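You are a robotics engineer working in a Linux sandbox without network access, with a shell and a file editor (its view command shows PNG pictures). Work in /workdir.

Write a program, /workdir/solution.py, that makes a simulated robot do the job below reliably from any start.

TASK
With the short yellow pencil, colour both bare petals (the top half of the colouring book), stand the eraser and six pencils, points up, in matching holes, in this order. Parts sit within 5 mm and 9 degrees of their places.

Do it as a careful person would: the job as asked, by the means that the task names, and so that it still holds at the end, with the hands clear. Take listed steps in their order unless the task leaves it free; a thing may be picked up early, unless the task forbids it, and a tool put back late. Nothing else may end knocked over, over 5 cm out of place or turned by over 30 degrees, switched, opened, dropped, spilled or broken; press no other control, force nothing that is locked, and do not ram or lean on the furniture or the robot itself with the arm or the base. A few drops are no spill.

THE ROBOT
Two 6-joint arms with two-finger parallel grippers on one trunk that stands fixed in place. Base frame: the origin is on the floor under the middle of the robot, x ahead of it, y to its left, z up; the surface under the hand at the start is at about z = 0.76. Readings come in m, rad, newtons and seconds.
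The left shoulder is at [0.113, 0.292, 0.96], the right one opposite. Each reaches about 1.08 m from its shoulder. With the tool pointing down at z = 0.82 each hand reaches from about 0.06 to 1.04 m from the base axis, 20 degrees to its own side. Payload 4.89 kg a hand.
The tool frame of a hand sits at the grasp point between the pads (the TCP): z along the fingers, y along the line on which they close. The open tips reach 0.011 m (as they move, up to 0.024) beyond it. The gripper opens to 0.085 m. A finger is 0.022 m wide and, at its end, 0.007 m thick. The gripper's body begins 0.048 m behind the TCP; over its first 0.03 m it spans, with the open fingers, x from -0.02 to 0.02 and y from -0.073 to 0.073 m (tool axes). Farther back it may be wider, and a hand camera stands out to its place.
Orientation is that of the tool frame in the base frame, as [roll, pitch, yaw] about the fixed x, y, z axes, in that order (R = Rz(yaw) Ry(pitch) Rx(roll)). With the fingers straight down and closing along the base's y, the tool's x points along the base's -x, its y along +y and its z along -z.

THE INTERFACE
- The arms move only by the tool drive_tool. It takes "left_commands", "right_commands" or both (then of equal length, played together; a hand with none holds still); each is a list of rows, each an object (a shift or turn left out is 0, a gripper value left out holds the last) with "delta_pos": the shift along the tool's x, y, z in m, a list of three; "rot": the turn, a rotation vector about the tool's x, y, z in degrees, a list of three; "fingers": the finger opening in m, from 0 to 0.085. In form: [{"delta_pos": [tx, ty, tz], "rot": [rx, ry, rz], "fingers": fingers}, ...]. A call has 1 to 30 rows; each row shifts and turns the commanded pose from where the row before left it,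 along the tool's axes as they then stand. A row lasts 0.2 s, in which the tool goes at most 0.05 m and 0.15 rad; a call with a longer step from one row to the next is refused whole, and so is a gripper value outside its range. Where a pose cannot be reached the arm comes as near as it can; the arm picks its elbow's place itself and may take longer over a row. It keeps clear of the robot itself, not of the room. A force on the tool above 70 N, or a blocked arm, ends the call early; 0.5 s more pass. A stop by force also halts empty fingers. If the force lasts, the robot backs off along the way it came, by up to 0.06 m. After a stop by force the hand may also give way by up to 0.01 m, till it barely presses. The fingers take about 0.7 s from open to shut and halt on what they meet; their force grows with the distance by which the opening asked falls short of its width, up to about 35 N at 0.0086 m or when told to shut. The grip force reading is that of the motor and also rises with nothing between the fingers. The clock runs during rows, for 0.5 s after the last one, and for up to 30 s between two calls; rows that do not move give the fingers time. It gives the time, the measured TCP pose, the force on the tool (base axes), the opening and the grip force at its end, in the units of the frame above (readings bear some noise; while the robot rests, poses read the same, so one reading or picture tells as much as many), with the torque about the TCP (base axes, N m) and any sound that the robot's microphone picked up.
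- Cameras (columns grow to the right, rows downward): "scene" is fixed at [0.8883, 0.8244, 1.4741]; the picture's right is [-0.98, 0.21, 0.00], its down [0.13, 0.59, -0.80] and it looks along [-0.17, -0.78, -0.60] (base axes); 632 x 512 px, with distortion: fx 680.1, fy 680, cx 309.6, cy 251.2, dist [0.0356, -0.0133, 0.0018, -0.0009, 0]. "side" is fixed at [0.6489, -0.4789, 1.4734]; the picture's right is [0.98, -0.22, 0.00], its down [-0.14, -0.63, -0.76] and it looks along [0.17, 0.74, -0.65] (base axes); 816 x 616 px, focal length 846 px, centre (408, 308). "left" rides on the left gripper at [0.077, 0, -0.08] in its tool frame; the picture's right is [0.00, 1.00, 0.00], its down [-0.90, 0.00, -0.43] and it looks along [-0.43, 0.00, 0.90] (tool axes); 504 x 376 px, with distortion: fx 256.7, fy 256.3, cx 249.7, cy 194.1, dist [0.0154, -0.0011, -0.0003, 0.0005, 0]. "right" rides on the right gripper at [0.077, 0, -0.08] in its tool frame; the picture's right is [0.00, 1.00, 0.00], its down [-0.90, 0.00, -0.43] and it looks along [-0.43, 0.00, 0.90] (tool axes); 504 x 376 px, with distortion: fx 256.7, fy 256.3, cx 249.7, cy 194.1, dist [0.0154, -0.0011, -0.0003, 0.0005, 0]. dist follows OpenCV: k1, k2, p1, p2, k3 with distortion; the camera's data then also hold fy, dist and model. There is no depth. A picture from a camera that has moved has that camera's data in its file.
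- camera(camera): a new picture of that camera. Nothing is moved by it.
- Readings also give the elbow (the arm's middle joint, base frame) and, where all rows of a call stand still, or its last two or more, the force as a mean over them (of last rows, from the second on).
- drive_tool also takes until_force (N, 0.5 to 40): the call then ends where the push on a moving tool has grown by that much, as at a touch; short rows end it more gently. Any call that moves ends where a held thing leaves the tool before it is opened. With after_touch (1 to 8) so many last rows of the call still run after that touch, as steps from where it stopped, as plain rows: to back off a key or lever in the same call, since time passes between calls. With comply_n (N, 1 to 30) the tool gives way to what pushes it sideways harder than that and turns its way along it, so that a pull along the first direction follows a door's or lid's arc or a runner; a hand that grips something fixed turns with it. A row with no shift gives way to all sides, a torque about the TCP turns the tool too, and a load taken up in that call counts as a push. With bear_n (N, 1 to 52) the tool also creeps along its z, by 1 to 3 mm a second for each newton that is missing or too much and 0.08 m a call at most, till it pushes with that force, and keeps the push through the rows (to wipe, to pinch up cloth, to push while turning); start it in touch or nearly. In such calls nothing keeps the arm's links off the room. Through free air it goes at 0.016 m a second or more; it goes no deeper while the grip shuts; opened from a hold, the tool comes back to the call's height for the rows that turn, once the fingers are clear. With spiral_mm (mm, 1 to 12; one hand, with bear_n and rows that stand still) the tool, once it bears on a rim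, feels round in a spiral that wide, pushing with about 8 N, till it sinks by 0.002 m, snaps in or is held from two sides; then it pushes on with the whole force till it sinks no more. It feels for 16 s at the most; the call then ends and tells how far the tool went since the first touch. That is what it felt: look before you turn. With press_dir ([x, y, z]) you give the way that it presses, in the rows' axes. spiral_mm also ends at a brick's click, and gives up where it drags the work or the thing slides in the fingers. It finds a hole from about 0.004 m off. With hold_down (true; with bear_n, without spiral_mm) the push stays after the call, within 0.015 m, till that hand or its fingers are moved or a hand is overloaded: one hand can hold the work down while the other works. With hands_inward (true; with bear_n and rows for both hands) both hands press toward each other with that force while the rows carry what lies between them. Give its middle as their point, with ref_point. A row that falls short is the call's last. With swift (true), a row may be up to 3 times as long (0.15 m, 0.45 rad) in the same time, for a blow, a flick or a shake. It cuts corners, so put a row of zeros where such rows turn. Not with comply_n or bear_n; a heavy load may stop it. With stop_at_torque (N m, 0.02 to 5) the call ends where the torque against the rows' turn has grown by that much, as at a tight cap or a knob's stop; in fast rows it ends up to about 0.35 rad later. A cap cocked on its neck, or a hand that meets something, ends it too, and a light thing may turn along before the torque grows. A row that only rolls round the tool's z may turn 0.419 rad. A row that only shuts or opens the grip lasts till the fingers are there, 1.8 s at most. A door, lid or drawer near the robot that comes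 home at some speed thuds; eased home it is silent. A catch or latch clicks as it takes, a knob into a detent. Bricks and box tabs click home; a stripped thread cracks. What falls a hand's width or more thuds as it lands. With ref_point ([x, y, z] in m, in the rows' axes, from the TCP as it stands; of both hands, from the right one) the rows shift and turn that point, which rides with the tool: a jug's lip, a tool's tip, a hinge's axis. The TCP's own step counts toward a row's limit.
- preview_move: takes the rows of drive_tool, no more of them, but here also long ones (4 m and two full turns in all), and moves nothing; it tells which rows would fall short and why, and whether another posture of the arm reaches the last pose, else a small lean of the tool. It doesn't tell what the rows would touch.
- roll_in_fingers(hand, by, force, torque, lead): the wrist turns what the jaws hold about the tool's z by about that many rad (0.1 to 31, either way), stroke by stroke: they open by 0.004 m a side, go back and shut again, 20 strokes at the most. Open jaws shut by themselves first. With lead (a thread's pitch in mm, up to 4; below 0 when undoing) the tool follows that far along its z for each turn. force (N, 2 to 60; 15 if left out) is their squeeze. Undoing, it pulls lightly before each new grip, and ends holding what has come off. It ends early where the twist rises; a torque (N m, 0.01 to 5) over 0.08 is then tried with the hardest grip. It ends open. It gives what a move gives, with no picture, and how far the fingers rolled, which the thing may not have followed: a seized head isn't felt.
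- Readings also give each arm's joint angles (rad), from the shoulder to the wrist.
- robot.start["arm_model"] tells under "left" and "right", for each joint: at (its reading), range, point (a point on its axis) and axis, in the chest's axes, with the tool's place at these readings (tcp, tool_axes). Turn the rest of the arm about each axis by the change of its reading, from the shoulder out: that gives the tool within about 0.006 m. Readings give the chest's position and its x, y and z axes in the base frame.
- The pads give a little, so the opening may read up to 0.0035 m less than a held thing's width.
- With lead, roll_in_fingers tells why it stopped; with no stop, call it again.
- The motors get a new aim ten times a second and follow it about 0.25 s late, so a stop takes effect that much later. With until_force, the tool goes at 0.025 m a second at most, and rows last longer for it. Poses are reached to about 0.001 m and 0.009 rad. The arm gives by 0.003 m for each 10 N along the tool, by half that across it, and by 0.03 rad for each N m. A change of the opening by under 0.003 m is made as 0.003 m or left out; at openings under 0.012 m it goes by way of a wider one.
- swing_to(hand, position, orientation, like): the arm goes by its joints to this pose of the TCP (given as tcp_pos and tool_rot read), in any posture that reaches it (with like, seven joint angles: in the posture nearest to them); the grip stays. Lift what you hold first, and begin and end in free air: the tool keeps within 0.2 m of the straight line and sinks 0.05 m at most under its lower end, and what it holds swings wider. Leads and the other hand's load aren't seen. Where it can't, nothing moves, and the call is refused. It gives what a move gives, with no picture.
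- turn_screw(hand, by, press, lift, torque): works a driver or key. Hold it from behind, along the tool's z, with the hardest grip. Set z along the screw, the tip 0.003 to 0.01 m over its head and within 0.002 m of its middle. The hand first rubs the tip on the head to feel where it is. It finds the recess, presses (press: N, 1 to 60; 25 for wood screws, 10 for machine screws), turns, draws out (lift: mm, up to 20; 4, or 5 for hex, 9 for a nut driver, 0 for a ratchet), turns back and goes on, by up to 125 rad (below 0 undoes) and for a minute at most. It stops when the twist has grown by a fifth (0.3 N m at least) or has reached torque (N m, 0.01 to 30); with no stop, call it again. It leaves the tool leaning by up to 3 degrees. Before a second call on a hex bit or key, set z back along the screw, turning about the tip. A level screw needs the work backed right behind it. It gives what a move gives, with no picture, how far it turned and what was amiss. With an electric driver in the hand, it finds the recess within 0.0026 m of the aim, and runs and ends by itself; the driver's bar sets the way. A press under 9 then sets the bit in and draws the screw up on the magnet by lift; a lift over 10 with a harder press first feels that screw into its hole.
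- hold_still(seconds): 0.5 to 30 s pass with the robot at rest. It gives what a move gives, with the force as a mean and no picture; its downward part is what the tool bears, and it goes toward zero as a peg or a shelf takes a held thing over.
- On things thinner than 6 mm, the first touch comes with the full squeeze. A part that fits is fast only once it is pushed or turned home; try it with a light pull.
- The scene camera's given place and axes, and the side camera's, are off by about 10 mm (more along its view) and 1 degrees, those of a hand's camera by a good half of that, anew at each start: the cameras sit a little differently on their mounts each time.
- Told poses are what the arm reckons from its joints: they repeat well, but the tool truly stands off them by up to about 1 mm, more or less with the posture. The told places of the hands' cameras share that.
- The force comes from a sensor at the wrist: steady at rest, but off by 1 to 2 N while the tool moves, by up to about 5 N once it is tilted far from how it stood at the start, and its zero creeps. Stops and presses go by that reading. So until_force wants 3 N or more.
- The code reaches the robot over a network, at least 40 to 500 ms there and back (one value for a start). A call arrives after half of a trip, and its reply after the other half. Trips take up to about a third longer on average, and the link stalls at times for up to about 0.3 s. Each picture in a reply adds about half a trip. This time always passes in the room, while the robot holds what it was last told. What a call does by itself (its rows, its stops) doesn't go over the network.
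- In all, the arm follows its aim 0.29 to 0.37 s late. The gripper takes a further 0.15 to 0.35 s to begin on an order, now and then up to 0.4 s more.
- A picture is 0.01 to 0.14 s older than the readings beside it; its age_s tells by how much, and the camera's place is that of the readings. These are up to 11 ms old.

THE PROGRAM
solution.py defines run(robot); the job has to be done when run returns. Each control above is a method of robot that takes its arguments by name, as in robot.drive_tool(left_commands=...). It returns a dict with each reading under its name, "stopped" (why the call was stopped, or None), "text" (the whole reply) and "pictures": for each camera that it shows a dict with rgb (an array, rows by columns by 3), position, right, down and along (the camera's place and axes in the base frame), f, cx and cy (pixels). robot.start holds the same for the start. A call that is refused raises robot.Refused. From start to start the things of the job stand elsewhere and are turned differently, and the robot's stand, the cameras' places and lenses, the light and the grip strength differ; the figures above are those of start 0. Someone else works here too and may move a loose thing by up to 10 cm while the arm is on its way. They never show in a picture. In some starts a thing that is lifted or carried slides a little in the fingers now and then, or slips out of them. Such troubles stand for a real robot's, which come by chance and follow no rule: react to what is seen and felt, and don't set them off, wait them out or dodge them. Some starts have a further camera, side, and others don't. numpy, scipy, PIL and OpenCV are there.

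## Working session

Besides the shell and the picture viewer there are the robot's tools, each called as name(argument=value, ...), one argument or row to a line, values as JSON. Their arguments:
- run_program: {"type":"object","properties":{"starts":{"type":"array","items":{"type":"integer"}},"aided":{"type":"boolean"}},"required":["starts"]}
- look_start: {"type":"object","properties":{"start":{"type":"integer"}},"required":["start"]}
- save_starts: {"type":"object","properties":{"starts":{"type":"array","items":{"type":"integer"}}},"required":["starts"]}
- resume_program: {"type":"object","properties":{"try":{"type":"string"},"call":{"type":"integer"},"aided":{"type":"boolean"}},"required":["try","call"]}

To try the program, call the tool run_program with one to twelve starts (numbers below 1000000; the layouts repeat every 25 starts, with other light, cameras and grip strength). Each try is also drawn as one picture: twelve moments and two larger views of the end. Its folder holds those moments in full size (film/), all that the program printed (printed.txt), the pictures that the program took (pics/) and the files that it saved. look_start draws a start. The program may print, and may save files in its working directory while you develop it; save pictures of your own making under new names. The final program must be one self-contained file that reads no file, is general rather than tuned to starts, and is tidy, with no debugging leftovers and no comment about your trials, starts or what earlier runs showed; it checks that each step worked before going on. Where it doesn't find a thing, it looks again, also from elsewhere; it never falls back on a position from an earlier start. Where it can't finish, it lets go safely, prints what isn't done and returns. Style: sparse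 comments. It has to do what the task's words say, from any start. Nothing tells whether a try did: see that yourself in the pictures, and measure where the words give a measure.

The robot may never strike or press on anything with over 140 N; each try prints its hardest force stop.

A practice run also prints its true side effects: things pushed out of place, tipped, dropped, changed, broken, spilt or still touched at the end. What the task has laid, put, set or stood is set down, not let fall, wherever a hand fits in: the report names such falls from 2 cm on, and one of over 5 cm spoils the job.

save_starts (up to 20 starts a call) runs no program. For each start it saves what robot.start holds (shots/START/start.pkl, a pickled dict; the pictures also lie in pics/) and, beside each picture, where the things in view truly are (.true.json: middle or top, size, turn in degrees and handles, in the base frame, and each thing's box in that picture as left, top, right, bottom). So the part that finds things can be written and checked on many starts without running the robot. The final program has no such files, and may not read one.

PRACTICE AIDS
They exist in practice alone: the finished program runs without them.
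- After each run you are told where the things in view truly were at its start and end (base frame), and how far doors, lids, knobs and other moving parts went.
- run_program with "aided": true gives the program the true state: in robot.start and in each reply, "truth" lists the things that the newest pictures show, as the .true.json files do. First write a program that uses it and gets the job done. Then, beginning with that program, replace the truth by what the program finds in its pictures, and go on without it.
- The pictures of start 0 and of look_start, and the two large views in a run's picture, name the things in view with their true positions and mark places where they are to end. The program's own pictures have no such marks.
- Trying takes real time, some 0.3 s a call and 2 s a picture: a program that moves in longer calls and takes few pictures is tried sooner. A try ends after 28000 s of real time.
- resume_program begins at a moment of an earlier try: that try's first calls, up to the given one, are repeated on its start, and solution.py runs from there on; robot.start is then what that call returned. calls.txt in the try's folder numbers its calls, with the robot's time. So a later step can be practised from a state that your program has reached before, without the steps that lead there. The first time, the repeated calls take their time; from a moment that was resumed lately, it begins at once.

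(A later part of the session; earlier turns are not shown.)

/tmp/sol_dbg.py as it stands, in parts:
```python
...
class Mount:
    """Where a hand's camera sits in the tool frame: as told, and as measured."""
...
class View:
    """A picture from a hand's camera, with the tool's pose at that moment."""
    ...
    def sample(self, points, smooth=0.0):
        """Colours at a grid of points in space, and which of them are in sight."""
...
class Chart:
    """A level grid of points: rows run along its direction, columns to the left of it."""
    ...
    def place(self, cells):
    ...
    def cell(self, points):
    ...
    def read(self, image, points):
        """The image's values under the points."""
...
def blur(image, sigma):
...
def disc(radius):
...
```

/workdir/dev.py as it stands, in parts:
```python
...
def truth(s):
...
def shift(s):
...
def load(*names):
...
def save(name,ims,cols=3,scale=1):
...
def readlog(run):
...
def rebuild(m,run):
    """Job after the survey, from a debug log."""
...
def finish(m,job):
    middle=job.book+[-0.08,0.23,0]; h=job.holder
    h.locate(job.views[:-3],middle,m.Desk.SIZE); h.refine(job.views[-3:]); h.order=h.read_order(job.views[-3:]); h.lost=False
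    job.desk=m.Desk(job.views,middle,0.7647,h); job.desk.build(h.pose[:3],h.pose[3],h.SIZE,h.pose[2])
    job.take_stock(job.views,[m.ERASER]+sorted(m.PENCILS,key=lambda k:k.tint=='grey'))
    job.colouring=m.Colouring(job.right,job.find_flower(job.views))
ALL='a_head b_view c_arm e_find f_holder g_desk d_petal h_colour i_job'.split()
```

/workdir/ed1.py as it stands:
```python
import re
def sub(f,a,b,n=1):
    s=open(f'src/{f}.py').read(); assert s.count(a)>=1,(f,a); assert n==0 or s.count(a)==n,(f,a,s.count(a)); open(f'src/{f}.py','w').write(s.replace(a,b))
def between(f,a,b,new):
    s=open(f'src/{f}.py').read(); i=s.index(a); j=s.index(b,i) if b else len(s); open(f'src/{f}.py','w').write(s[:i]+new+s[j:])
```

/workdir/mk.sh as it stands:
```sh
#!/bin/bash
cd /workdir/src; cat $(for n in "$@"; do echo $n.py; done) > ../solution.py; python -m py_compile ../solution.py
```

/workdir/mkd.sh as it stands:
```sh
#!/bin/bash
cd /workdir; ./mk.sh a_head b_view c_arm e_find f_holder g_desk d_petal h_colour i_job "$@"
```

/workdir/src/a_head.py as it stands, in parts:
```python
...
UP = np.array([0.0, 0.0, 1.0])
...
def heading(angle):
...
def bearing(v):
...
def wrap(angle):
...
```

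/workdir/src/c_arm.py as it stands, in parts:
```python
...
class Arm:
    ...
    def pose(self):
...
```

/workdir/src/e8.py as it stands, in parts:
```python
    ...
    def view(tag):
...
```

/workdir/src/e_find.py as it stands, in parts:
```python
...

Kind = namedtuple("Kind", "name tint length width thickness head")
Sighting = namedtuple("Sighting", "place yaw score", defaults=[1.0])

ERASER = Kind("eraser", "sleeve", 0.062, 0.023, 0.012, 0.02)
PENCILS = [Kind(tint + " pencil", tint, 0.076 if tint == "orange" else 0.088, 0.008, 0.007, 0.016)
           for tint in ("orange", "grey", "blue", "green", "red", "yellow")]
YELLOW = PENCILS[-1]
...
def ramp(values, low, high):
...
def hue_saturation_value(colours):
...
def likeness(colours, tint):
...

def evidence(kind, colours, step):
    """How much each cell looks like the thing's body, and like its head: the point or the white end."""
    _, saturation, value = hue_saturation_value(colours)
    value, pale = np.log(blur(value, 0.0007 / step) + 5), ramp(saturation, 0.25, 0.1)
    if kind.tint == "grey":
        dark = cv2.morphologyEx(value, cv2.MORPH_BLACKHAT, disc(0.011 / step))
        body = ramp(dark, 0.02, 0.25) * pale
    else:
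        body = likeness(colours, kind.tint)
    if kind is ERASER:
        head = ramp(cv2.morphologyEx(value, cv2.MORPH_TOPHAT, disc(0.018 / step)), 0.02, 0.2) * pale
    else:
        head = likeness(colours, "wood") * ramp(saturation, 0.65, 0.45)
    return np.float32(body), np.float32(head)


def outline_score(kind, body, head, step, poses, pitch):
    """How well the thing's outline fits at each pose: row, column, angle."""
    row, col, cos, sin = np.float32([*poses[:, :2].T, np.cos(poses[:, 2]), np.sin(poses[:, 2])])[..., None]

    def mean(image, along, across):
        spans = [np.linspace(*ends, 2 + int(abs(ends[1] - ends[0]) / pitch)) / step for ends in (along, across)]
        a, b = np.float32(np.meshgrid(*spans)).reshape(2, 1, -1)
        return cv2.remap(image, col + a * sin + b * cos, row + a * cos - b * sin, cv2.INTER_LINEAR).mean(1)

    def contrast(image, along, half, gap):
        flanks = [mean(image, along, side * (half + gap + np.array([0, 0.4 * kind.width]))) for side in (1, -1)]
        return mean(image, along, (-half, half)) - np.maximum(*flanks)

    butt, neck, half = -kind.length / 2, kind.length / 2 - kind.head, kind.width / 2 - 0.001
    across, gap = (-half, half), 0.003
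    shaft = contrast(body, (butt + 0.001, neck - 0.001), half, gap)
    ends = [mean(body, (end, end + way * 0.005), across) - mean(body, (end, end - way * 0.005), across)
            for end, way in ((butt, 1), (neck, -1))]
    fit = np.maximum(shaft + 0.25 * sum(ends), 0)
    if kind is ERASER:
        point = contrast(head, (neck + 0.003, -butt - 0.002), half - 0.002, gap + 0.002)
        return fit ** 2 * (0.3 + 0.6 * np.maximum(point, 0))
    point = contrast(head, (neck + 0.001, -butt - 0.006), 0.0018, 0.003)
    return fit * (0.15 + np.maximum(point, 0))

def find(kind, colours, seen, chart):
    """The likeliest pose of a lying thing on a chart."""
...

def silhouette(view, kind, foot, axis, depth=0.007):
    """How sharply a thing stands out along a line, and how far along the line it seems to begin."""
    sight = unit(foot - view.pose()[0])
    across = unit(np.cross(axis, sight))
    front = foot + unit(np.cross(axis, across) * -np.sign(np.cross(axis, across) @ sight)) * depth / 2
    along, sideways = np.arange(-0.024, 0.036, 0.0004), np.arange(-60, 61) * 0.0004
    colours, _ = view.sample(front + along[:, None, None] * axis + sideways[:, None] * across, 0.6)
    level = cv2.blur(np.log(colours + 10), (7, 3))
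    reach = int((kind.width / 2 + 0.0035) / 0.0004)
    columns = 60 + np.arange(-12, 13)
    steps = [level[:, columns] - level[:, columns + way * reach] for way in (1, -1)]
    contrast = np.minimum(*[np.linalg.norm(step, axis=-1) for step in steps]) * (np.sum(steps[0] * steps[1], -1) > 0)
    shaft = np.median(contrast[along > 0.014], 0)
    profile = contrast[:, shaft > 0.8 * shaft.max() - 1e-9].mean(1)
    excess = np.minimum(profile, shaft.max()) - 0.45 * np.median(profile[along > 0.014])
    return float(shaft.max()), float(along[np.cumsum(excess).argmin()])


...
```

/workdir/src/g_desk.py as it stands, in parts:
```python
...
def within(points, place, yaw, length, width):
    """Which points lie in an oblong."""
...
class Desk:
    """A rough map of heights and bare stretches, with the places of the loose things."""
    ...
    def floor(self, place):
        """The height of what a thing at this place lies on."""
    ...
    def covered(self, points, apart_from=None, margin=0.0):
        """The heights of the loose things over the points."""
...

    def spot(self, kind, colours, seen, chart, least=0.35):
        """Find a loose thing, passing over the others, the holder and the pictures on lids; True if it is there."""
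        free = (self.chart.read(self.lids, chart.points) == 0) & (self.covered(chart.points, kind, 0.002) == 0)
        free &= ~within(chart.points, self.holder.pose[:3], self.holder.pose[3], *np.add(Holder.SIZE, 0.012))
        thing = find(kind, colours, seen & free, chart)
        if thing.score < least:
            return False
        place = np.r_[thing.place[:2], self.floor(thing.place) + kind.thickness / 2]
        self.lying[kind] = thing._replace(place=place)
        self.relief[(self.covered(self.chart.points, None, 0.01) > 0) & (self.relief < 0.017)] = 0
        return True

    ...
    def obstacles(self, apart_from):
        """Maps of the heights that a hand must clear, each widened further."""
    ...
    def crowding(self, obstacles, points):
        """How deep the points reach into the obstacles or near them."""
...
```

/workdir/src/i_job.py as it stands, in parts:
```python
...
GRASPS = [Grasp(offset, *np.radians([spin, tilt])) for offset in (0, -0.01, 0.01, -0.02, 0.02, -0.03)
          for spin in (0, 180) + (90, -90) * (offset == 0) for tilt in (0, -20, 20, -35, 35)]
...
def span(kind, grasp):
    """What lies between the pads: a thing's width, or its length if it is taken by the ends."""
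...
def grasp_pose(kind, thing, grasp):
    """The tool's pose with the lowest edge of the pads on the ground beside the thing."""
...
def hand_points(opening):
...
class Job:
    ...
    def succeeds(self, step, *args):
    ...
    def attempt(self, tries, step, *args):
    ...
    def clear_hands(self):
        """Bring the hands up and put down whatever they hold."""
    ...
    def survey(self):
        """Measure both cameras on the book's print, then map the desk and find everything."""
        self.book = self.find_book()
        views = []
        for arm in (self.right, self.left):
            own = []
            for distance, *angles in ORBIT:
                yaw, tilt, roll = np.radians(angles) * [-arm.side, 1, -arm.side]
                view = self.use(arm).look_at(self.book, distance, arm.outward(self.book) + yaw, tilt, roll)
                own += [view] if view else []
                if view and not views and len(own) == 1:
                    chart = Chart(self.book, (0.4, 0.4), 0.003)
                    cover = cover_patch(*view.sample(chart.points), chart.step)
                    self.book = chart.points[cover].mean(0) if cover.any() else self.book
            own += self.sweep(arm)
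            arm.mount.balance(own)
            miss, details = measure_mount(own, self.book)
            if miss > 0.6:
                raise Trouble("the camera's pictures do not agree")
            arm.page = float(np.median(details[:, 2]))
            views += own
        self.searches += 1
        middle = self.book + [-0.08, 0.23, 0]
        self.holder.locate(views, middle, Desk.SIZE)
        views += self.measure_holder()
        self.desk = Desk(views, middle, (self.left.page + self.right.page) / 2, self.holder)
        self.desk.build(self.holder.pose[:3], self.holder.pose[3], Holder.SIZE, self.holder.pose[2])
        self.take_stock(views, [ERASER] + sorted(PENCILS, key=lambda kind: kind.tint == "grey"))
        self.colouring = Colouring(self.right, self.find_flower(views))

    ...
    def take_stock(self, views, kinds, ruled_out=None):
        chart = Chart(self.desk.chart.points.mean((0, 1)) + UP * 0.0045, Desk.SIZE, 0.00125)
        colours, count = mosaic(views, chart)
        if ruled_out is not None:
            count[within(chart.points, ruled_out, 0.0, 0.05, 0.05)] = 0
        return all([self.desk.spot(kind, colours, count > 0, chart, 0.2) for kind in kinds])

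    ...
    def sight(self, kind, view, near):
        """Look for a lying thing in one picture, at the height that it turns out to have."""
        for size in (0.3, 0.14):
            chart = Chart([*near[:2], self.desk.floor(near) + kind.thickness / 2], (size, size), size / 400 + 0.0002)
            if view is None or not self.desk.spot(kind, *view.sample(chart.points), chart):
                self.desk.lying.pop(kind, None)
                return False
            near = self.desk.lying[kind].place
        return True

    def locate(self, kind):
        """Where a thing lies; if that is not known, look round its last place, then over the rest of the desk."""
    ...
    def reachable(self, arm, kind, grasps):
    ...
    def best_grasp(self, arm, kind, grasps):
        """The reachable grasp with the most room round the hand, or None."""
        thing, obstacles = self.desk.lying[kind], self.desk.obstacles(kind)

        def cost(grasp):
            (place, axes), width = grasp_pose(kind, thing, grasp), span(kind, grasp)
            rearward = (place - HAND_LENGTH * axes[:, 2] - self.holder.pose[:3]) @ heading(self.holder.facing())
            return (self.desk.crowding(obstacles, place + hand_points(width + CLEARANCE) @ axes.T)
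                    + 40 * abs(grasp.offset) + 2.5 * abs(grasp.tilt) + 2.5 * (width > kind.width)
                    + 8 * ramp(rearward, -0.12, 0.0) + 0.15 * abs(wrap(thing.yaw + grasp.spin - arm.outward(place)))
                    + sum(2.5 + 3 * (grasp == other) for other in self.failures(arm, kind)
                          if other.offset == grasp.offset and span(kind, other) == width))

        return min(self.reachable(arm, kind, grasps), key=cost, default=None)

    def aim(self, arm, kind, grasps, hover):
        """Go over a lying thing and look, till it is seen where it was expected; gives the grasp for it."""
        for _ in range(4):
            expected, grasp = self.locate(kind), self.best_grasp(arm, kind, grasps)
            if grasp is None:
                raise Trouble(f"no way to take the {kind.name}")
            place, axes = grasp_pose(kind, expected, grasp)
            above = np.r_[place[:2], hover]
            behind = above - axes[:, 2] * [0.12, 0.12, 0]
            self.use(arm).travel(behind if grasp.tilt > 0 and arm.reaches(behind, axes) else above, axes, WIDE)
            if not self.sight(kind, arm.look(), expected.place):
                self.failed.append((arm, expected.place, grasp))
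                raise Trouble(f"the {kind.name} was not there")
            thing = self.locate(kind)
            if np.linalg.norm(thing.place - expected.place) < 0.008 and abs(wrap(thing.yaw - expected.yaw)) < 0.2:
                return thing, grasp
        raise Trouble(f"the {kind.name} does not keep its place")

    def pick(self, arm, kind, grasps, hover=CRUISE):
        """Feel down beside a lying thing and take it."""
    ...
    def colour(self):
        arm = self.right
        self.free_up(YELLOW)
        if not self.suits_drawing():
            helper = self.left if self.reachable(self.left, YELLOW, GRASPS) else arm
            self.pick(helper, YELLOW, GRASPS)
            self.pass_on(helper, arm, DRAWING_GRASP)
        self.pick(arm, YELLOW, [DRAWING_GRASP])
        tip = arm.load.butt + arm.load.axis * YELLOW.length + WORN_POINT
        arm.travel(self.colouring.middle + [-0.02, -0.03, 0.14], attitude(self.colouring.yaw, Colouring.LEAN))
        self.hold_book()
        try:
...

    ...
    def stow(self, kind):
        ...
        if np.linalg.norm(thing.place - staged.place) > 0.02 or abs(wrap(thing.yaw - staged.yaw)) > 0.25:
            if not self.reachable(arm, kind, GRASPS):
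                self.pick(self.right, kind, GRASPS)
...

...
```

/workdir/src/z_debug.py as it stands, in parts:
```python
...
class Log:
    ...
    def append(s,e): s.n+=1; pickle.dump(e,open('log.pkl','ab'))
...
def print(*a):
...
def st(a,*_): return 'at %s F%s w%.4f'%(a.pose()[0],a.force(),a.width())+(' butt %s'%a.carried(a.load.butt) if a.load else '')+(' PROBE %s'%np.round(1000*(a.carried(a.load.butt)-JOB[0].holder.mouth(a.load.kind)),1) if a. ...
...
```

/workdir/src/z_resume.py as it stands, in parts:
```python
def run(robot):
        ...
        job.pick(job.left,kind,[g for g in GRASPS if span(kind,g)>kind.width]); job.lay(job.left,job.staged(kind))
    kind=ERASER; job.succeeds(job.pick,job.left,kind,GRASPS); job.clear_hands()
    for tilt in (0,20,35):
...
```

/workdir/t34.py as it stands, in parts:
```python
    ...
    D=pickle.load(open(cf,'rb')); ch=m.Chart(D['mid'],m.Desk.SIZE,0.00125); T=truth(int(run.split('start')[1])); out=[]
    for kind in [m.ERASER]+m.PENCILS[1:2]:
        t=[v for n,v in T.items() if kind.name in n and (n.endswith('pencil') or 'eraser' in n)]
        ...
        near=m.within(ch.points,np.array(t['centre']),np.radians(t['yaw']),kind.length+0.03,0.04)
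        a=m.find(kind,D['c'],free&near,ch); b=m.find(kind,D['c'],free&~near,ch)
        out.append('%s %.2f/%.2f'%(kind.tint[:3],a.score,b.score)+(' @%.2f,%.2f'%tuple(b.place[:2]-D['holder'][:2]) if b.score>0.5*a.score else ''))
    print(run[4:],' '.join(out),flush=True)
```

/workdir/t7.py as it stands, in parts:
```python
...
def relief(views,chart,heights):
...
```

View /workdir/v/a.png

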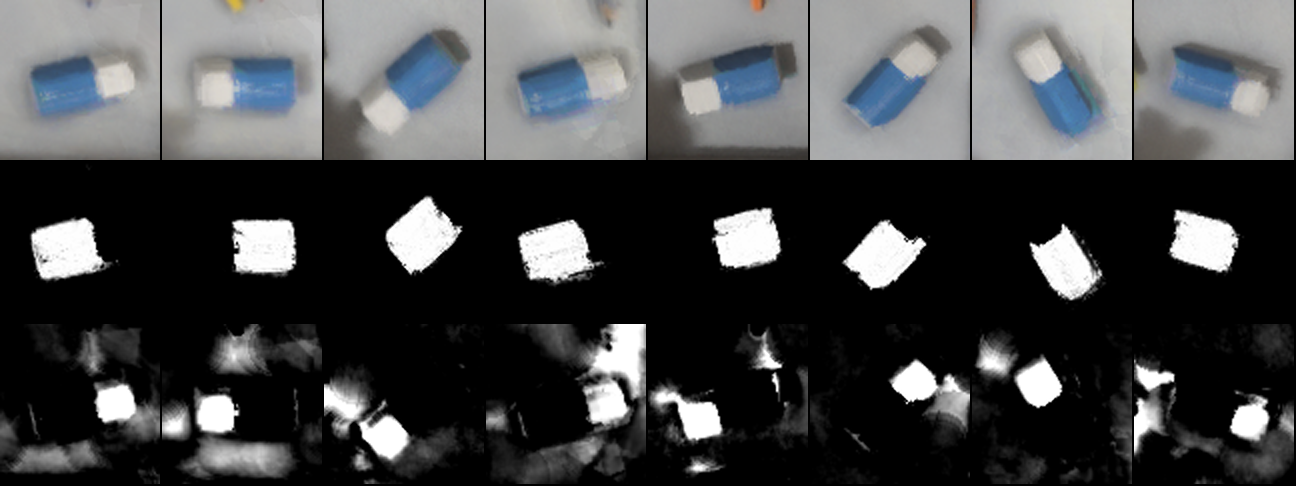

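```bash
cd /workdir; cat > t40.py <<'E'
from dev import *
m=load(*ALL); out=[]
def add(run,k,v,c,yaw):
    ch=m.Chart([c[0]+0.003,c[1]-0.002,0.766],(0.14,0.14),0.00055); col,s=v.sample(ch.points)
    ins=m.within(ch.points,np.array(c),yaw,0.08,0.045); d=np.array(c)-v.pose()[0]
    if s[ins].all() and np.linalg.norm(d)<0.34 and -d[2]/np.linalg.norm(d)>0.55:
        out.append(dict(run=run,k=k,c=np.uint16(col*16),s=s,mid=ch.points.mean((0,1)),eye=v.pose()[0],truth=(np.array(c),yaw)))
for run in ('031_start56','030_start56','027_start56'):
    L=readlog(run); st=pickle.load(open('runs/023_start56/end.pkl','rb')); mo={h:m.Mount(st['start'],h) for h in m.HANDS}
    for h in mo: mo[h].error,mo[h].gain=st['mounts'][h]; mo[h].measured=True
    for k,e in enumerate(L):
        if e[0]=='view' and not e[6] and (run[:3]=='031' or not e[2].startswith('survey')):
            t=[t for t in e[5] or [] if 'eraser' in t['name'] and t['tilt']==0 and t['centre'][2]<0.768]
            if t: add(run,k,m.View(e[3],mo[e[1]],e[4]),t[0]['centre'],np.radians(t[0]['yaw']))
for run in sorted(r.split('/')[-1] for r in glob.glob('runs/02[39]_*')):
    job=rebuild(m,run); t=truth(int(run.split('start')[1]))['white eraser']; ks=[k for k,e in enumerate(job.log) if e[0]=='view' and e[2].startswith('survey')]
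    ks+=[k for k,e in enumerate(job.log) if e[0]=='view' and 'pick sleeve' in e[2]][:1]
    for k in ks: add(run,k,job.view(k),t['centre'],np.radians(t['yaw']))
pickle.dump(out,open('v/erasers.pkl','wb')); print(len(out))
E
python t40.py; cat > t41.py <<'E'
from dev import *
import inspect
m=load(*ALL); D=pickle.load(open('v/erasers.pkl','rb')); A=[];B=[];E=[]
for d in D:
    ch=m.Chart(d['mid'],(0.14,0.14),0.00055); c=np.float32(d['c'])/16
    t=m.find(m.ERASER,c,d['s'],ch,*([d['eye']] if 'eye' in inspect.signature(m.find).parameters else [])); p,y=d['truth']; e=t.place-p
    E.append([1000*e@m.heading(y),1000*e@m.heading(y+np.pi/2),np.degrees(m.wrap(t.yaw-y)),t.score])
    if (abs(E[-1][2])>8 or abs(E[-1][0])>5) and len(A)<16:
        b,h=m.evidence(m.ERASER,c,ch.step); z=slice(48,-48); A.append(c[z,z]*1.3); B.append(np.dstack([h,h*0,b])[z,z]*255); print(d['run'][:11],d['k'],np.round(E[-1],1))
E=np.array(E); ok=abs(E[:,2])<45; print('flips',(~ok).sum(),'of',len(E),'pct50/90/99 along,across,yaw',np.percentile(abs(E[ok,:3]),[50,90,99],axis=0).T.round(1).tolist(),'score',np.percentile(E[:,3],[1,10,50]).round(2))
if A: save('a',A[:8]+B[:8]+A[8:]+B[8:],min(8,len(A)))
E
python t41.py
```

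```text
113
031_start56 4 [-21.6   5.1 157.1   0.4]
031_start56 37 [-19.4   4.1 155.8   0.6]
030_start56 40 [-19.3   4.5 156.4   0.6]
023_start55 26 [-0.6  2.1  9.9  0.8]
023_start64 4 [ 7.1 -0.4 -1.7  1.2]
023_start64 18 [ -1.8  -0.7 -11.3   0.9]
029_start79 4 [0.1 3.6 8.2 0.4]
flips 3 of 113 pct50/90/99 along,across,yaw [[1.4, 3.6, 4.6], [0.6, 1.7, 2.7], [1.6, 5.4, 9.7]] score [0.45 0.64 1.03]
```

View /workdir/v/a.png

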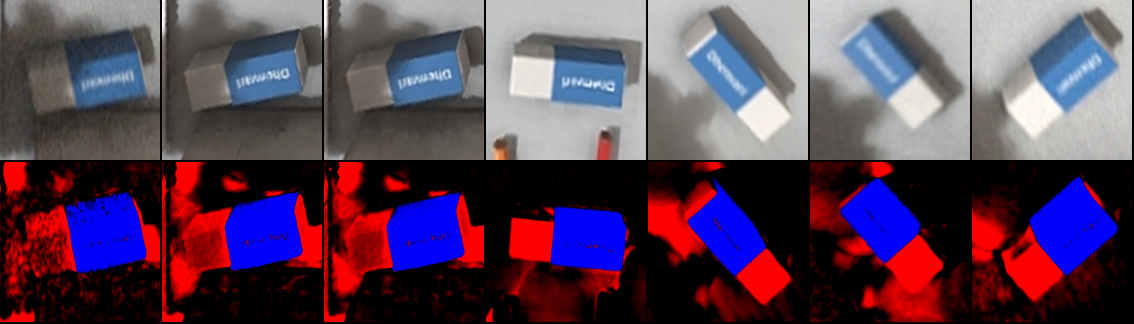

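```bash
cd /workdir; python - <<'E'
from ed1 import *
between('e_find','def evidence','def silhouette','''def evidence(kind, colours, step):
    """How much each cell looks like the thing's body, and like its head: the point or the white end."""
    _, saturation, value = hue_saturation_value(colours)
    value = np.log(blur(value, 0.0007 / step) + 5)
    if kind.tint == "grey":
        dark = cv2.morphologyEx(value, cv2.MORPH_BLACKHAT, disc(0.011 / step))
        body = ramp(dark, 0.02, 0.25) * ramp(saturation, 0.25, 0.1)
    else:
        body = likeness(colours, kind.tint)
    if kind is ERASER:
        bright = cv2.morphologyEx(value, cv2.MORPH_TOPHAT, disc(0.018 / step))
        head = ramp(bright, 0.02, 0.3) * ramp(saturation, 0.4, 0.25)
    else:
        head = likeness(colours, "wood") * ramp(saturation, 0.65, 0.45)
    return np.float32(body), np.float32(head)


def outline_score(kind, images, step, poses, pitch):
    """How well the thing's outline fits at each pose: row, column, angle."""
    body, head, beside_body, beside_head = images
    row, col, cos, sin = np.float32([*poses[:, :2].T, np.cos(poses[:, 2]), np.sin(poses[:, 2])])[..., None]

    def mean(image, along, across):
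        spans = [np.linspace(*ends, 2 + int(abs(ends[1] - ends[0]) / pitch)) / step for ends in (along, across)]
        a, b = np.float32(np.meshgrid(*spans)).reshape(2, 1, -1)
        return cv2.remap(image, col + a * sin + b * cos, row + a * cos - b * sin, cv2.INTER_LINEAR).mean(1)

    def flanks(image, along, start):
        return np.maximum(*[mean(image, along, (side * start, side * (start + 0.003))) for side in (1, -1)])

    butt, neck, half = -kind.length / 2, kind.length / 2 - kind.head, kind.width / 2 - 0.001
    across, shaft = (-half, half), (butt + 0.001, neck - 0.001)
    ends = [mean(body, (end, end + way * 0.005), across) - mean(body, (end, end - way * 0.005), across)
            for end, way in ((butt, 1), (neck, -1))]
    fit = np.maximum(mean(body, shaft, across) - flanks(beside_body, shaft, half + 0.003) + 0.25 * sum(ends), 0)
    if kind is ERASER:
        white, beyond = (neck + 0.003, -butt - 0.002), (-butt + 0.002, -butt + 0.005)
        around = np.maximum(flanks(beside_head, white, half + 0.003), mean(beside_head, beyond, across))
        return fit ** 2 * (0.3 + 0.6 * np.maximum(mean(head, white, across) - around, 0))
    wood = (neck + 0.001, -butt - 0.006)
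    return fit * (0.15 + np.maximum(mean(head, wood, (-0.0018, 0.0018)) - flanks(beside_head, wood, 0.0048), 0))


def find(kind, colours, seen, chart, sight):
    """The likeliest pose of a lying thing on a chart that was seen along sight."""
    step = chart.step
    images = [image * seen for image in evidence(kind, colours, step)]
    # the eraser's near side shows next to its top, and is no part of the ground beside it
    side = chart.axes @ sight / -sight[2] * kind.thickness / step * (kind is ERASER)
    images += [np.minimum(image, ndimage.shift(image, side, order=0)) for image in images]
    smooth = blur(images[0], 0.2 * kind.width / step)
    ridge = cv2.morphologyEx(smooth, cv2.MORPH_TOPHAT, disc(kind.width / step))
    stride = max(int(round(0.25 * kind.width / step)), 1)
    cells = np.argwhere(ridge[::stride, ::stride] > 0.2) * stride
    if len(cells) == 0:
        return Sighting(chart.origin, 0.0, 0.0)
    angles = np.radians(np.arange(0, 360, 6))
    poses = np.c_[np.repeat(cells, len(angles), 0), np.tile(angles, len(cells))]
    soft = [blur(image, 0.001 / step) for image in images]
    scores = np.concatenate([outline_score(kind, soft, step, poses[k:k + 30000], 0.006)
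                             for k in range(0, len(poses), 30000)])

    def refine(pose, reach):
        grid = np.stack(np.meshgrid(*[np.linspace(-1, 1, 9)] * 3), -1).reshape(-1, 3)
        for scale in (1, 0.4, 0.15):
            along, across, spin = (grid * scale * [reach / step, 0.003 / step, 0.08]).T
            cos, sin = np.cos(pose[2]), np.sin(pose[2])
            near = pose + np.c_[along * cos - across * sin, along * sin + across * cos, spin]
            fit = outline_score(kind, images, step, near, 0.0012)
            pose = near[fit.argmax()]
        return float(fit.max()), pose

    first = refine(poses[scores.argmax()], 0.004)
    back = first[1] + [*(-kind.head / step * np.array([np.cos(first[1][2]), np.sin(first[1][2])])), np.pi]
    score, pose = max(first, refine(back, 0.016), key=lambda entry: entry[0])
    return Sighting(chart.place(pose[:2]), wrap(pose[2] + bearing(chart.axes[0])), score)


''')
s=open('t40.py').read().replace('c[1]-0.002,0.766]','c[1]-0.002,0.772]'); open('t40.py','w').write(s)
s=open('t41.py').read().replace("*([d['eye']] if 'eye' in inspect.signature(m.find).parameters else [])","d['mid']-d['eye']"); open('t41.py','w').write(s)
E
python t40.py; python t41.py
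```

```text
109
031_start56 37 [-21.8   1.7 168.8   0.9]
030_start56 40 [-22.    2.1 169.5   0.9]
023_start64 28 [ -2.8  -1.3 -11.    0.5]
029_start72 4 [-22.8   3.6 171.9   1.2]
flips 3 of 109 pct50/90/99 along,across,yaw [[1.0, 3.4, 3.6], [0.8, 1.8, 2.5], [1.5, 3.1, 4.7]] score [0.62 0.95 1.24]
```

View /workdir/v/a.png

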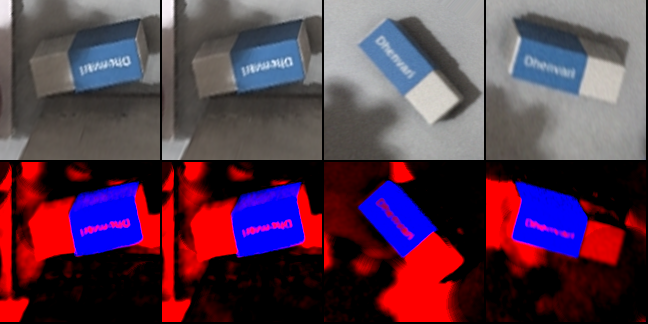

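```bash
cd /workdir; python - <<'E'
from ed1 import *
sub('e_find','''        bright = cv2.morphologyEx(value, cv2.MORPH_TOPHAT, disc(0.018 / step))
        head = ramp(bright, 0.02, 0.3) * ramp(saturation, 0.4, 0.25)
''','''        head = ramp(cv2.morphologyEx(value, cv2.MORPH_GRADIENT, disc(0.0015 / step)), 0.06, 0.2)
''')
sub('e_find','''like its head: the point or the white end."""''','''like its head: the point, or an edge of the white end."""''')
sub('e_find','body, head, beside_body, beside_head = images','body, head, beside = images')
sub('e_find','flanks(beside_body, shaft','flanks(beside, shaft')
between('e_find','''        white, beyond =''','''    wood = ''','''        white = (neck + 0.005, -butt - 0.002)
        edges = [mean(head, white, (side * half, side * (half + 0.001))) for side in (1, -1)]
        edges = np.mean(edges + [mean(head, (-butt - 0.001, -butt + 0.001), across)], 0)
        return fit ** 2 * (0.3 + 0.6 * np.maximum(edges - mean(head, (neck + 0.005, -butt - 0.005), (-0.006, 0.006)), 0))
''')
sub('e_find','flanks(beside_head, wood','flanks(head, wood')
sub('e_find','''    images += [np.minimum(image, ndimage.shift(image, side, order=0)) for image in images]''','''    images.append(np.minimum(images[0], ndimage.shift(images[0], side, order=0)))''')
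E
python t41.py
```

```text
flips 0 of 109 pct50/90/99 along,across,yaw [[0.9, 2.6, 3.3], [0.8, 1.9, 2.3], [0.9, 1.9, 3.6]] score [0.87 1.23 1.32]
```

```bash
cd /workdir; python - <<'E'
from ed1 import *
sub('g_desk','def spot(self, kind, colours, seen, chart, least=0.35):','def spot(self, kind, colours, seen, chart, sight, least=0.35):')
sub('g_desk','find(kind, colours, seen & free, chart)','find(kind, colours, seen & free, chart, sight)')
sub('i_job','''        return all([self.desk.spot(kind, colours, count > 0, chart, 0.2) for kind in kinds])''','''        sight = np.mean([view.pose()[1][:, 2] for view in views], 0)
        return all([self.desk.spot(kind, colours, count > 0, chart, sight, 0.2) for kind in kinds])''')
between('i_job','''        for size in (0.3, 0.14):''','''                self.desk.lying.pop''','''        face = kind.thickness if kind is ERASER else kind.thickness / 2
        for size in (0.3, 0.14):
            chart = Chart([*near[:2], self.desk.floor(near) + face], (size, size), size / 400 + 0.0002)
            if view is None or not self.desk.spot(kind, *view.sample(chart.points), chart, near - view.pose()[0]):
''')
s=open('t34.py').read().replace("free&near,ch)","free&near,ch,np.array([.45,-.05,-.87]))").replace("free&~near,ch)","free&~near,ch,np.array([.45,-.05,-.87]))").replace("m.PENCILS[1:2]:","[]:").replace("(a.score,b.score)+","XX").replace("a.score,b.score)+","a.score,b.score)+' %.0f'%np.degrees(m.wrap(a.yaw-np.radians(t['yaw'])))+").replace("print(run[4:],' '.join(out),flush=True)","print(' '.join(out),end='; ')"); open('t34.py','w').write(s)
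E
echo "print(np.median(E,0))" >> t41.py; python t41.py; python t34.py 0
```

```text
flips 0 of 109 pct50/90/99 along,across,yaw [[0.9, 2.6, 3.3], [0.8, 1.9, 2.3], [0.9, 1.9, 3.6]] score [0.87 1.23 1.32]
[-0.6317  0.2488 -0.1925  1.3151]
sle 1.10/0.17 -1; sle 1.17/0.12 -2; sle 0.91/0.12 1; sle 0.75/0.14 1; sle 0.77/0.13 0; sle 0.34/0.10 -12; sle 0.61/0.14 -2; sle 0.68/0.14 0; sle 0.77/0.12 5; sle 0.52/0.13 2; sle 0.64/0.11 -0; sle 0.88/0.20 -1; sle 0.86/0.23 -0; sle 0.72/0.13 -1; sle 0.31/0.16 -5 @-0.13,0.14; sle 0.90/0.19 -2; 
```

```bash
cd /workdir; python - <<'E'
from ed1 import *
sub('e_find','Kind = namedtuple("Kind", "name tint length width thickness head")','# head is the length of the point or the white end; face is the height at which the outline is sought\nKind = namedtuple("Kind", "name tint length width thickness head face")')
sub('e_find','0.062, 0.023, 0.012, 0.02)','0.062, 0.023, 0.012, 0.02, 0.012)')
sub('e_find','0.008, 0.007, 0.016)','0.008, 0.007, 0.016, 0.0035)')
sub('i_job','''        face = kind.thickness if kind is ERASER else kind.thickness / 2
''','')
sub('i_job','self.desk.floor(near) + face]','self.desk.floor(near) + kind.face]')
sub('i_job','''        chart = Chart(self.desk.chart.points.mean((0, 1)) + UP * 0.0045, Desk.SIZE, 0.00125)''','''        """Look all over the desk for things of one height."""
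        chart = Chart(self.desk.chart.points.mean((0, 1)) + UP * (kinds[0].face + 0.001), Desk.SIZE, 0.00125)''')
sub('i_job','''        self.take_stock(views, [ERASER] + sorted(PENCILS, key=lambda kind: kind.tint == "grey"))''','''        self.take_stock(views, [ERASER])
        self.take_stock(views, sorted(PENCILS, key=lambda kind: kind.tint == "grey"))''')
s=open('dev.py').read().replace("job.take_stock(job.views,[m.ERASER]+sorted","job.take_stock(job.views,[m.ERASER]); job.take_stock(job.views,sorted"); open('dev.py','w').write(s)
E
cat > t42.py <<'E'
from dev import *
import sys
m=load(*ALL)
for run in sys.argv[1:]:
    job=rebuild(m,run); finish(m,job); T=truth(int(run.split('start')[1])); out=[]
    for kind in [m.ERASER]+m.PENCILS:
        t=[v for n,v in T.items() if kind.name in n and (n.endswith('pencil') or 'eraser' in n)][0]; s=job.desk.lying.get(kind)
        out.append('%s %.2f %.0fmm %.0f'%(kind.tint[:3],s.score,1000*np.linalg.norm(s.place[:2]-t['centre'][:2]),np.degrees(m.wrap(s.yaw-np.radians(t['yaw'])))) if s else 'MISSING')
    print(run,' | '.join(out))
E
python t42.py 023_start67 029_start79 029_start65 029_start84; ./mkd.sh z_debug z_resume
```

```text
023_start67 sle 1.00 3mm -1 | ora 1.18 2mm 0 | gre 0.82 2mm 1 | blu 0.63 1mm -0 | gre 0.65 1mm 1 | red 1.25 1mm 0 | yel 1.14 2mm 0
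029_start79 sle 0.62 3mm 3 | ora 1.23 1mm -0 | gre 0.63 3mm -3 | blu 0.66 1mm -0 | gre 1.00 1mm 1 | red 1.05 3mm -0 | yel 0.69 3mm -2
029_start65 sle 0.87 1mm -2 | ora 1.15 3mm 0 | gre 0.46 2mm 2 | blu 0.50 2mm -1 | gre 0.85 2mm 1 | red 1.13 2mm 0 | yel 0.99 2mm 1
029_start84 sle 1.22 2mm 0 | ora 1.21 2mm 0 | gre 0.47 2mm 2 | blu 0.80 0mm 0 | gre 0.96 1mm -0 | red 1.19 2mm -0 | yel 0.80 3mm -0
```

resume_program(
  try="023_start56",
  call=163,
  aided=true,
)

```text
start 56: the program ran to its end; ended at 442 s after 103 calls; force stops 0; side effects: none; picture: runs/032_start56/film.png
truly, at the start (base frame, m): short yellow pencil middle [0.682, -0.059, 0.763], turned 137.0 degrees; top half of the colouring book middle [0.796, -0.231, 0.764], turned to -0.0 degrees (shut 0.0, open 178.0); white eraser middle [0.835, -0.032, 0.766], turned -75.0 degrees; short red pencil middle [0.801, 0.049, 0.763], turned 179.0 degrees; short green pencil middle [0.587, -0.145, 0.763], turned -115.0 degrees; short blue pencil middle [0.7, 0.063, 0.763], turned 143.0 degrees; short grey pencil middle [0.592, -0.056, 0.763], turned 150.0 degrees; worn orange pencil middle [0.753, -0.017, 0.763], turned -177.0 degrees; rubber stamp middle [0.71, 0.39, 0.798], turned -82.0 degrees; pencil tin lid middle [0.723, 0.19, 0.778], turned to -0.0 degrees (shut 0.0, open 112.0); blue pencil tin middle [0.725, 0.19, 0.768], turned -90.0 degrees; pearl hair pin middle [0.782, -0.361, 0.763], turned -90.0 degrees; red fabric rose middle [0.832, -0.389, 0.783], turned -90.0 degrees; colouring book middle [0.794, -0.214, 0.761], turned -90.0 degrees; sharpener switch middle [0.742, -0.572, 0.87], slid to 0.0 (shut 0.0, open 0.016); white fabric blossom middle [0.792, -0.431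, 0.769], turned -90.0 degrees
truly, at the end (base frame, m): short yellow pencil middle [0.571, -0.288, 0.763], turned 178.0 degrees; top half of the colouring book middle [0.797, -0.231, 0.764], turned to -0.0 degrees (shut 0.0, open 178.0); white eraser middle [0.86, -0.065, 0.766], turned -78.0 degrees; short red pencil middle [0.801, 0.049, 0.763], turned 179.0 degrees; short green pencil middle [0.587, -0.145, 0.763], turned -115.0 degrees; short blue pencil middle [0.7, 0.063, 0.763], turned 143.0 degrees; short grey pencil middle [0.592, -0.056, 0.763], turned 150.0 degrees; worn orange pencil middle [0.753, -0.017, 0.763], turned -177.0 degrees; pencil stand middle [0.912, -0.017, 0.779], turned -90.0 degrees; white rose arrangement middle [0.879, -0.153, 0.807], turned -90.0 degrees; pink daisy tin middle [0.888, -0.152, 0.792], turned -90.0 degrees; pencil shaving middle [0.876, 0.115, 0.767], turned 120.0 degrees; pencil shaving middle [0.895, 0.106, 0.767], turned -90.0 degrees; white dish middle [0.89, 0.12, 0.774], turned -90.0 degrees; pink tin lid middle [1.0, -0.015, 0.764], turned -90.0 degrees; pencil shaving middle [0.904, 0.124, 0.767], turned -20.0 degrees
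truly, parts that move: top half of the colouring book turns from 0 (shut) to 178 (open) degrees: -0 at the start, -0 to -0 on the way, -0 at the end; pencil tin lid turns from 0 (shut) to 112 (open) degrees: -0 at the start, -0 to -0 on the way, -0 at the end; sharpener switch slides from 0 (shut) to 16 (open) mm: 0 at the start, 0 to 0 on the way, 0 at the end; shavings drawer slides from 0 (shut) to 42 (open) mm: 0 at the start, 0 to 0 on the way, 0 at the end
t406 PRINT pick: no room beside the eraser
t410 PRINT pick: no way to take the eraser
eraser False ([0.86, -0.065, 0.766], -78.0, 0) ([0.86, -0.065, 0.766], -78.0, 0) Sighting(place=array([ 0.8576, -0.0642,  0.766 ]), yaw=np.float64(-1.426076571675237), score=1.2165534496307373)
t422 PRINT pick: no room beside the eraser
eraser False ([0.86, -0.065, 0.766], -78.0, 0) ([0.86, -0.065, 0.766], -78.0, 0) Sighting(place=array([ 0.8575, -0.0639,  0.766 ]), yaw=np.float64(-1.3980765716752366), score=1.3121455907821655)
t438 PRINT pick: no room beside the eraser
eraser False ([0.86, -0.065, 0.766], -78.0, 0) ([0.86, -0.065, 0.766], -78.0, 0) Sighting(place=array([ 0.8576, -0.0644,  0.766 ]), yaw=np.float64(-1.4280765716752368), score=1.2209620475769043)
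```

```bash
cd /workdir; grep -E "best_grasp|-> True at|spot sleeve" runs/032_start56/trace.txt | sed -E 's/ +/ /g; s/# //g' | cut -c1-130 | head -20; echo; grep -E "best_grasp|-> True at|grip|spot sl" runs/027_start56/trace.txt | sed -E 's/ +/ /g; s/# //g' | cut -c1-130 | head -12
```

```text
t380 spot sleeve [ 0.42 -0.0854 -0.837 ] 0.2000 -> True ([ 0.8553 -0.064 0.766 ],-1.3664,0.7132)
t380 best_grasp left sleeve -> G(0.000,90,35) 
t398 spot sleeve [ 0.1738 0.0368 -0.1489] -> True ([ 0.8577 -0.0645 0.766 ],-1.4311,1.2207)
t398 spot sleeve [ 0.1762 0.0363 -0.1489] -> True ([ 0.8576 -0.0642 0.766 ],-1.4261,1.2166)
t406 feel left [-0. -0. -0.04] 3.5000 0.0017 -> True at [ 0.858 -0.0639 0.8071] F[ 2.6 -1.2 0.2] w0.0705
t410 best_grasp left sleeve -> None 
t412 best_grasp left sleeve -> G(0.000,90,20) 
t414 spot sleeve [ 0.1355 0.0201 -0.1772] -> True ([ 0.8576 -0.0645 0.766 ],-1.3911,1.2984)
t414 spot sleeve [ 0.1355 0.0198 -0.1772] -> True ([ 0.8575 -0.0639 0.766 ],-1.3981,1.3121)
t422 feel left [-0. -0. -0.04] 3.5000 0.0017 -> True at [ 0.8636 -0.0622 0.8088] F[ 1.3 -0.8 0.1] w0.0705
t427 best_grasp left sleeve -> G(0.000,90,35) 
t430 spot sleeve [ 0.1742 0.0311 -0.1493] -> True ([ 0.8577 -0.0646 0.766 ],-1.4281,1.2202)
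t430 spot sleeve [ 0.1744 0.0304 -0.1493] -> True ([ 0.8576 -0.0644 0.766 ],-1.4281,1.2210)
t438 feel left [-0. -0. -0.04] 3.5000 0.0017 -> True at [ 0.859 -0.0636 0.8069] F[ 2.8 -1.5 -0.3] w0.0705

t381 spot sleeve 0.1800 -> True ([ 0.8622 -0.0444 0.766 ],1.2316,0.2837)
t381 best_grasp left sleeve -> None 
t381 best_grasp right sleeve -> G(0.000,0,35) 
t407 spot sleeve -> True ([ 0.8589 -0.0598 0.766 ],-1.4034,0.6735)
t407 spot sleeve -> True ([ 0.8588 -0.0595 0.766 ],-1.4094,0.6799)
t407 best_grasp right sleeve -> G(0.000,180,0) 
t410 spot sleeve -> True ([ 0.8582 -0.0611 0.766 ],-1.4041,0.8124)
t410 spot sleeve -> True ([ 0.8581 -0.061 0.766 ],-1.4094,0.8073)
t421 feel right [-0. -0. -0.04] 3.5000 0.0017 -> True at [ 0.8578 -0.0616 0.7831] F[ 0.1 -0.2 0.2] w0.0309
t423 grip right 0 -> 0.0207 at [ 0.8585 -0.061 0.7842] F[ 0.9 -0.1 0.3] w0.0207
t433 feel right [-0. -0. -0.035] 3.5000 0.0020 -> True at [0.5686 0.0668 0.7843] F[ 0.7 0. -0.1] w0.0207 butt [0.5637 0.0974 0.765
t434 grip right 0.0310 -> 0.0309 at [0.5686 0.0668 0.7843] F[ 0.8 0.1 -0.1] w0.0309
```

```bash
cd /workdir; python - <<'E'
from ed1 import *
sub('i_job','''        """The reachable grasp with the most room round the hand, or None."""''','''        """The cost and the reachable grasp with the most room round the hand; None if there is no grasp."""''')
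sub('i_job','''        return min(self.reachable(arm, kind, grasps), key=cost, default=None)
''','''        return min([(cost(grasp), grasp) for grasp in self.reachable(arm, kind, grasps)], default=(np.inf, None))

    def handiest(self, kind):
        """The arm that gets at a thing best; the left one, which stands things up, is preferred."""
        return min(self.arms, key=lambda arm: self.best_grasp(arm, kind, GRASPS)[0] + 3 * (arm is self.right))
''')
sub('i_job','expected, grasp = self.locate(kind), self.best_grasp(arm, kind, grasps)','expected, (_, grasp) = self.locate(kind), self.best_grasp(arm, kind, grasps)')
sub('i_job','helper = self.left if self.reachable(self.left, YELLOW, GRASPS) else arm','helper = self.handiest(YELLOW)')
sub('i_job','if not self.reachable(arm, kind, GRASPS):','if self.handiest(kind) is self.right:')
sub('z_resume','job.succeeds(job.pick,job.left,kind,GRASPS)','job.succeeds(job.pick,job.handiest(kind),kind,GRASPS)')
E
./mkd.sh z_debug z_resume
```

```text
(no output)
```

resume_program(
  try="023_start56",
  call=163,
  aided=true,
)

```text
start 56: the program ran to its end; ended at 443 s after 103 calls; force stops 0; side effects: none; picture: runs/033_start56/film.png
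truly, at the start (base frame, m): short yellow pencil middle [0.682, -0.059, 0.763], turned 137.0 degrees; top half of the colouring book middle [0.796, -0.231, 0.764], turned to -0.0 degrees (shut 0.0, open 178.0); white eraser middle [0.835, -0.032, 0.766], turned -75.0 degrees; short red pencil middle [0.801, 0.049, 0.763], turned 179.0 degrees; short green pencil middle [0.587, -0.145, 0.763], turned -115.0 degrees; short blue pencil middle [0.7, 0.063, 0.763], turned 143.0 degrees; short grey pencil middle [0.592, -0.056, 0.763], turned 150.0 degrees; worn orange pencil middle [0.753, -0.017, 0.763], turned -177.0 degrees; rubber stamp middle [0.71, 0.39, 0.798], turned -82.0 degrees; pencil tin lid middle [0.723, 0.19, 0.778], turned to -0.0 degrees (shut 0.0, open 112.0); blue pencil tin middle [0.725, 0.19, 0.768], turned -90.0 degrees; pearl hair pin middle [0.782, -0.361, 0.763], turned -90.0 degrees; red fabric rose middle [0.832, -0.389, 0.783], turned -90.0 degrees; colouring book middle [0.794, -0.214, 0.761], turned -90.0 degrees; sharpener switch middle [0.742, -0.572, 0.87], slid to 0.0 (shut 0.0, open 0.016); white fabric blossom middle [0.792, -0.431, 0.769], turned -90.0 degrees
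truly, at the end (base frame, m): short yellow pencil middle [0.571, -0.288, 0.763], turned 178.0 degrees; top half of the colouring book middle [0.797, -0.231, 0.764], turned to -0.0 degrees (shut 0.0, open 178.0); white eraser middle [0.86, -0.065, 0.766], turned -78.0 degrees; short red pencil middle [0.801, 0.049, 0.763], turned 179.0 degrees; short green pencil middle [0.587, -0.145, 0.763], turned -115.0 degrees; short blue pencil middle [0.7, 0.063, 0.763], turned 143.0 degrees; short grey pencil middle [0.592, -0.056, 0.763], turned 150.0 degrees; worn orange pencil middle [0.753, -0.017, 0.763], turned -177.0 degrees; pencil stand middle [0.912, -0.017, 0.779], turned -90.0 degrees; white rose arrangement middle [0.88, -0.154, 0.807], turned -90.0 degrees; pink daisy tin middle [0.889, -0.153, 0.792], turned -90.0 degrees; pencil shaving middle [0.895, 0.106, 0.767], turned -90.0 degrees; pencil shaving middle [0.876, 0.115, 0.767], turned 120.0 degrees; white dish middle [0.89, 0.12, 0.774], turned -90.0 degrees; pink tin lid middle [1.0, -0.015, 0.764], turned -90.0 degrees; colouring book middle [0.795, -0.214, 0.761], turned -90.0 degrees
truly, parts that move: top half of the colouring book turns from 0 (shut) to 178 (open) degrees: -0 at the start, -0 to -0 on the way, -0 at the end; pencil tin lid turns from 0 (shut) to 112 (open) degrees: -0 at the start, -0 to -0 on the way, -0 at the end; sharpener switch slides from 0 (shut) to 16 (open) mm: 0 at the start, 0 to 0 on the way, 0 at the end; shavings drawer slides from 0 (shut) to 42 (open) mm: 0 at the start, 0 to 0 on the way, 0 at the end
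t408 PRINT pick: no room beside the eraser
t412 PRINT pick: no way to take the eraser
eraser False ([0.86, -0.065, 0.766], -78.0, 0) ([0.86, -0.065, 0.766], -78.0, 0) Sighting(place=array([ 0.8576, -0.064 ,  0.766 ]), yaw=np.float64(-1.4250765716752367), score=1.1665046215057373)
t424 PRINT pick: no room beside the eraser
eraser False ([0.86, -0.065, 0.766], -78.0, 0) ([0.86, -0.065, 0.766], -78.0, 0) Sighting(place=array([ 0.8574, -0.064 ,  0.766 ]), yaw=np.float64(-1.3980765716752366), score=1.3125056028366089)
t439 PRINT pick: no room beside the eraser
eraser False ([0.86, -0.065, 0.766], -78.0, 0) ([0.86, -0.065, 0.766], -78.0, 0) Sighting(place=array([ 0.8576, -0.0645,  0.766 ]), yaw=np.float64(-1.4380765716752375), score=1.1947689056396484)
```

```bash
cd /workdir; grep -E "best_grasp" runs/033_start56/trace.txt | sed -E 's/ +/ /g; s/# //g' | cut -c1-130 | head -4; cat > t43.py <<'E'
from dev import *
m=load(*ALL); job=rebuild(m,'023_start56'); finish(m,job); d=job.desk; k=m.ERASER
d.lying[k]=t=m.Sighting(np.array([0.858,-0.064,0.766]),-1.40); d.relief[(d.covered(d.chart.points,None,0.01)>0)&(d.relief<0.017)]=0; ob=d.obstacles(k)
for arm in job.arms:
    for g in job.reachable(arm,k,m.GRASPS):
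        if abs(g.offset)<0.015 and (g.offset==0 or g.tilt==0):
            p,ax=m.grasp_pose(k,t,g); print(arm.hand,g.offset,np.degrees(g[1:]),'crowd %.1f'%d.crowding(ob,p+m.hand_points(m.span(k,g)+0.008)@ax.T),'cost %.1f'%job.best_grasp(arm,k,[g])[0])
r,c=np.int32(d.chart.cell(t.place)); im=np.dstack([d.relief*3000]*3); im[...,0]+=100*(d.covered(d.chart.points)>0); im[...,2]+=60*d.book
save('a',[im[r-50:r+50,c-70:c+70]],1,4)
E
python t43.py
```

```text
t380 best_grasp left sleeve -> (8.8545,G(0.000,90,35)) 
t380 best_grasp right sleeve -> (8.7768,G(0.000,90,35)) 
t380 best_grasp left sleeve -> (8.8545,G(0.000,90,35)) 
t412 best_grasp left sleeve -> (inf,None) 
left 0 [ 0. 20.] crowd 10.5 cost 15.0
left 0 [ 0. 35.] crowd 10.5 cost 15.0
left 0 [180. -20.] crowd 10.5 cost 15.3
left 0 [180. -35.] crowd 10.5 cost 15.2
left 0 [90. 20.] crowd 10.5 cost 14.0
left 0 [90. 35.] crowd 6.5 cost 10.6
left 0 [-90. -20.] crowd 10.5 cost 14.2
left 0 [-90. -35.] crowd 6.5 cost 10.9
right 0 [0. 0.] crowd 10.5 cost 15.2
right 0 [  0. -20.] crowd 10.5 cost 17.0
right 0 [ 0. 20.] crowd 10.5 cost 15.2
right 0 [  0. -35.] crowd 10.5 cost 18.4
right 0 [180.   0.] crowd 10.5 cost 15.2
right 0 [180. -20.] crowd 10.5 cost 15.1
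right 0 [180.  20.] crowd 10.5 cost 17.0
right 0 [180.  35.] crowd 10.5 cost 18.3
right 0 [90.  0.] crowd 10.5 cost 17.5
right 0 [90. 20.] crowd 10.5 cost 13.9
right 0 [90. 35.] crowd 6.5 cost 10.6
right -0.01 [0. 0.] crowd 10.5 cost 15.5
right -0.01 [180.   0.] crowd 10.5 cost 15.5
right 0.01 [0. 0.] crowd 10.5 cost 15.8
right 0.01 [180.   0.] crowd 10.5 cost 15.7
```

View /workdir/v/a.png

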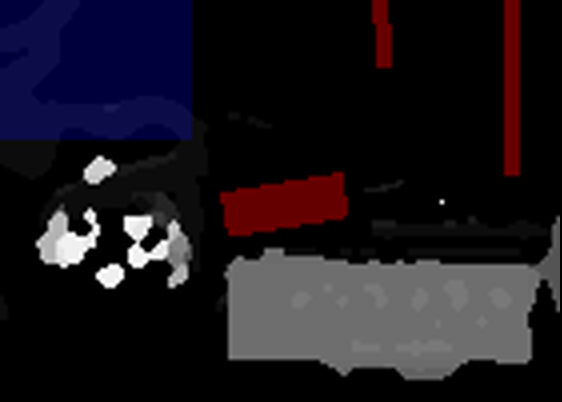

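```bash
cd /workdir; python - <<'E'
from ed1 import *
sub('i_job','2.5 * (width > kind.width)','4 * (width > kind.width)')
sub('z_resume','job.succeeds(job.pick,job.handiest(kind),kind,GRASPS); job.clear_hands()','job.attempt(12,lambda: job.pick(job.handiest(job.locate(kind) and kind),kind,GRASPS)); job.clear_hands()')
E
echo "    job.attempt(3,job.stow,ERASER); job.left.park()" >> src/z_resume.py; ./mkd.sh z_debug z_resume
```

```text
(no output)
```

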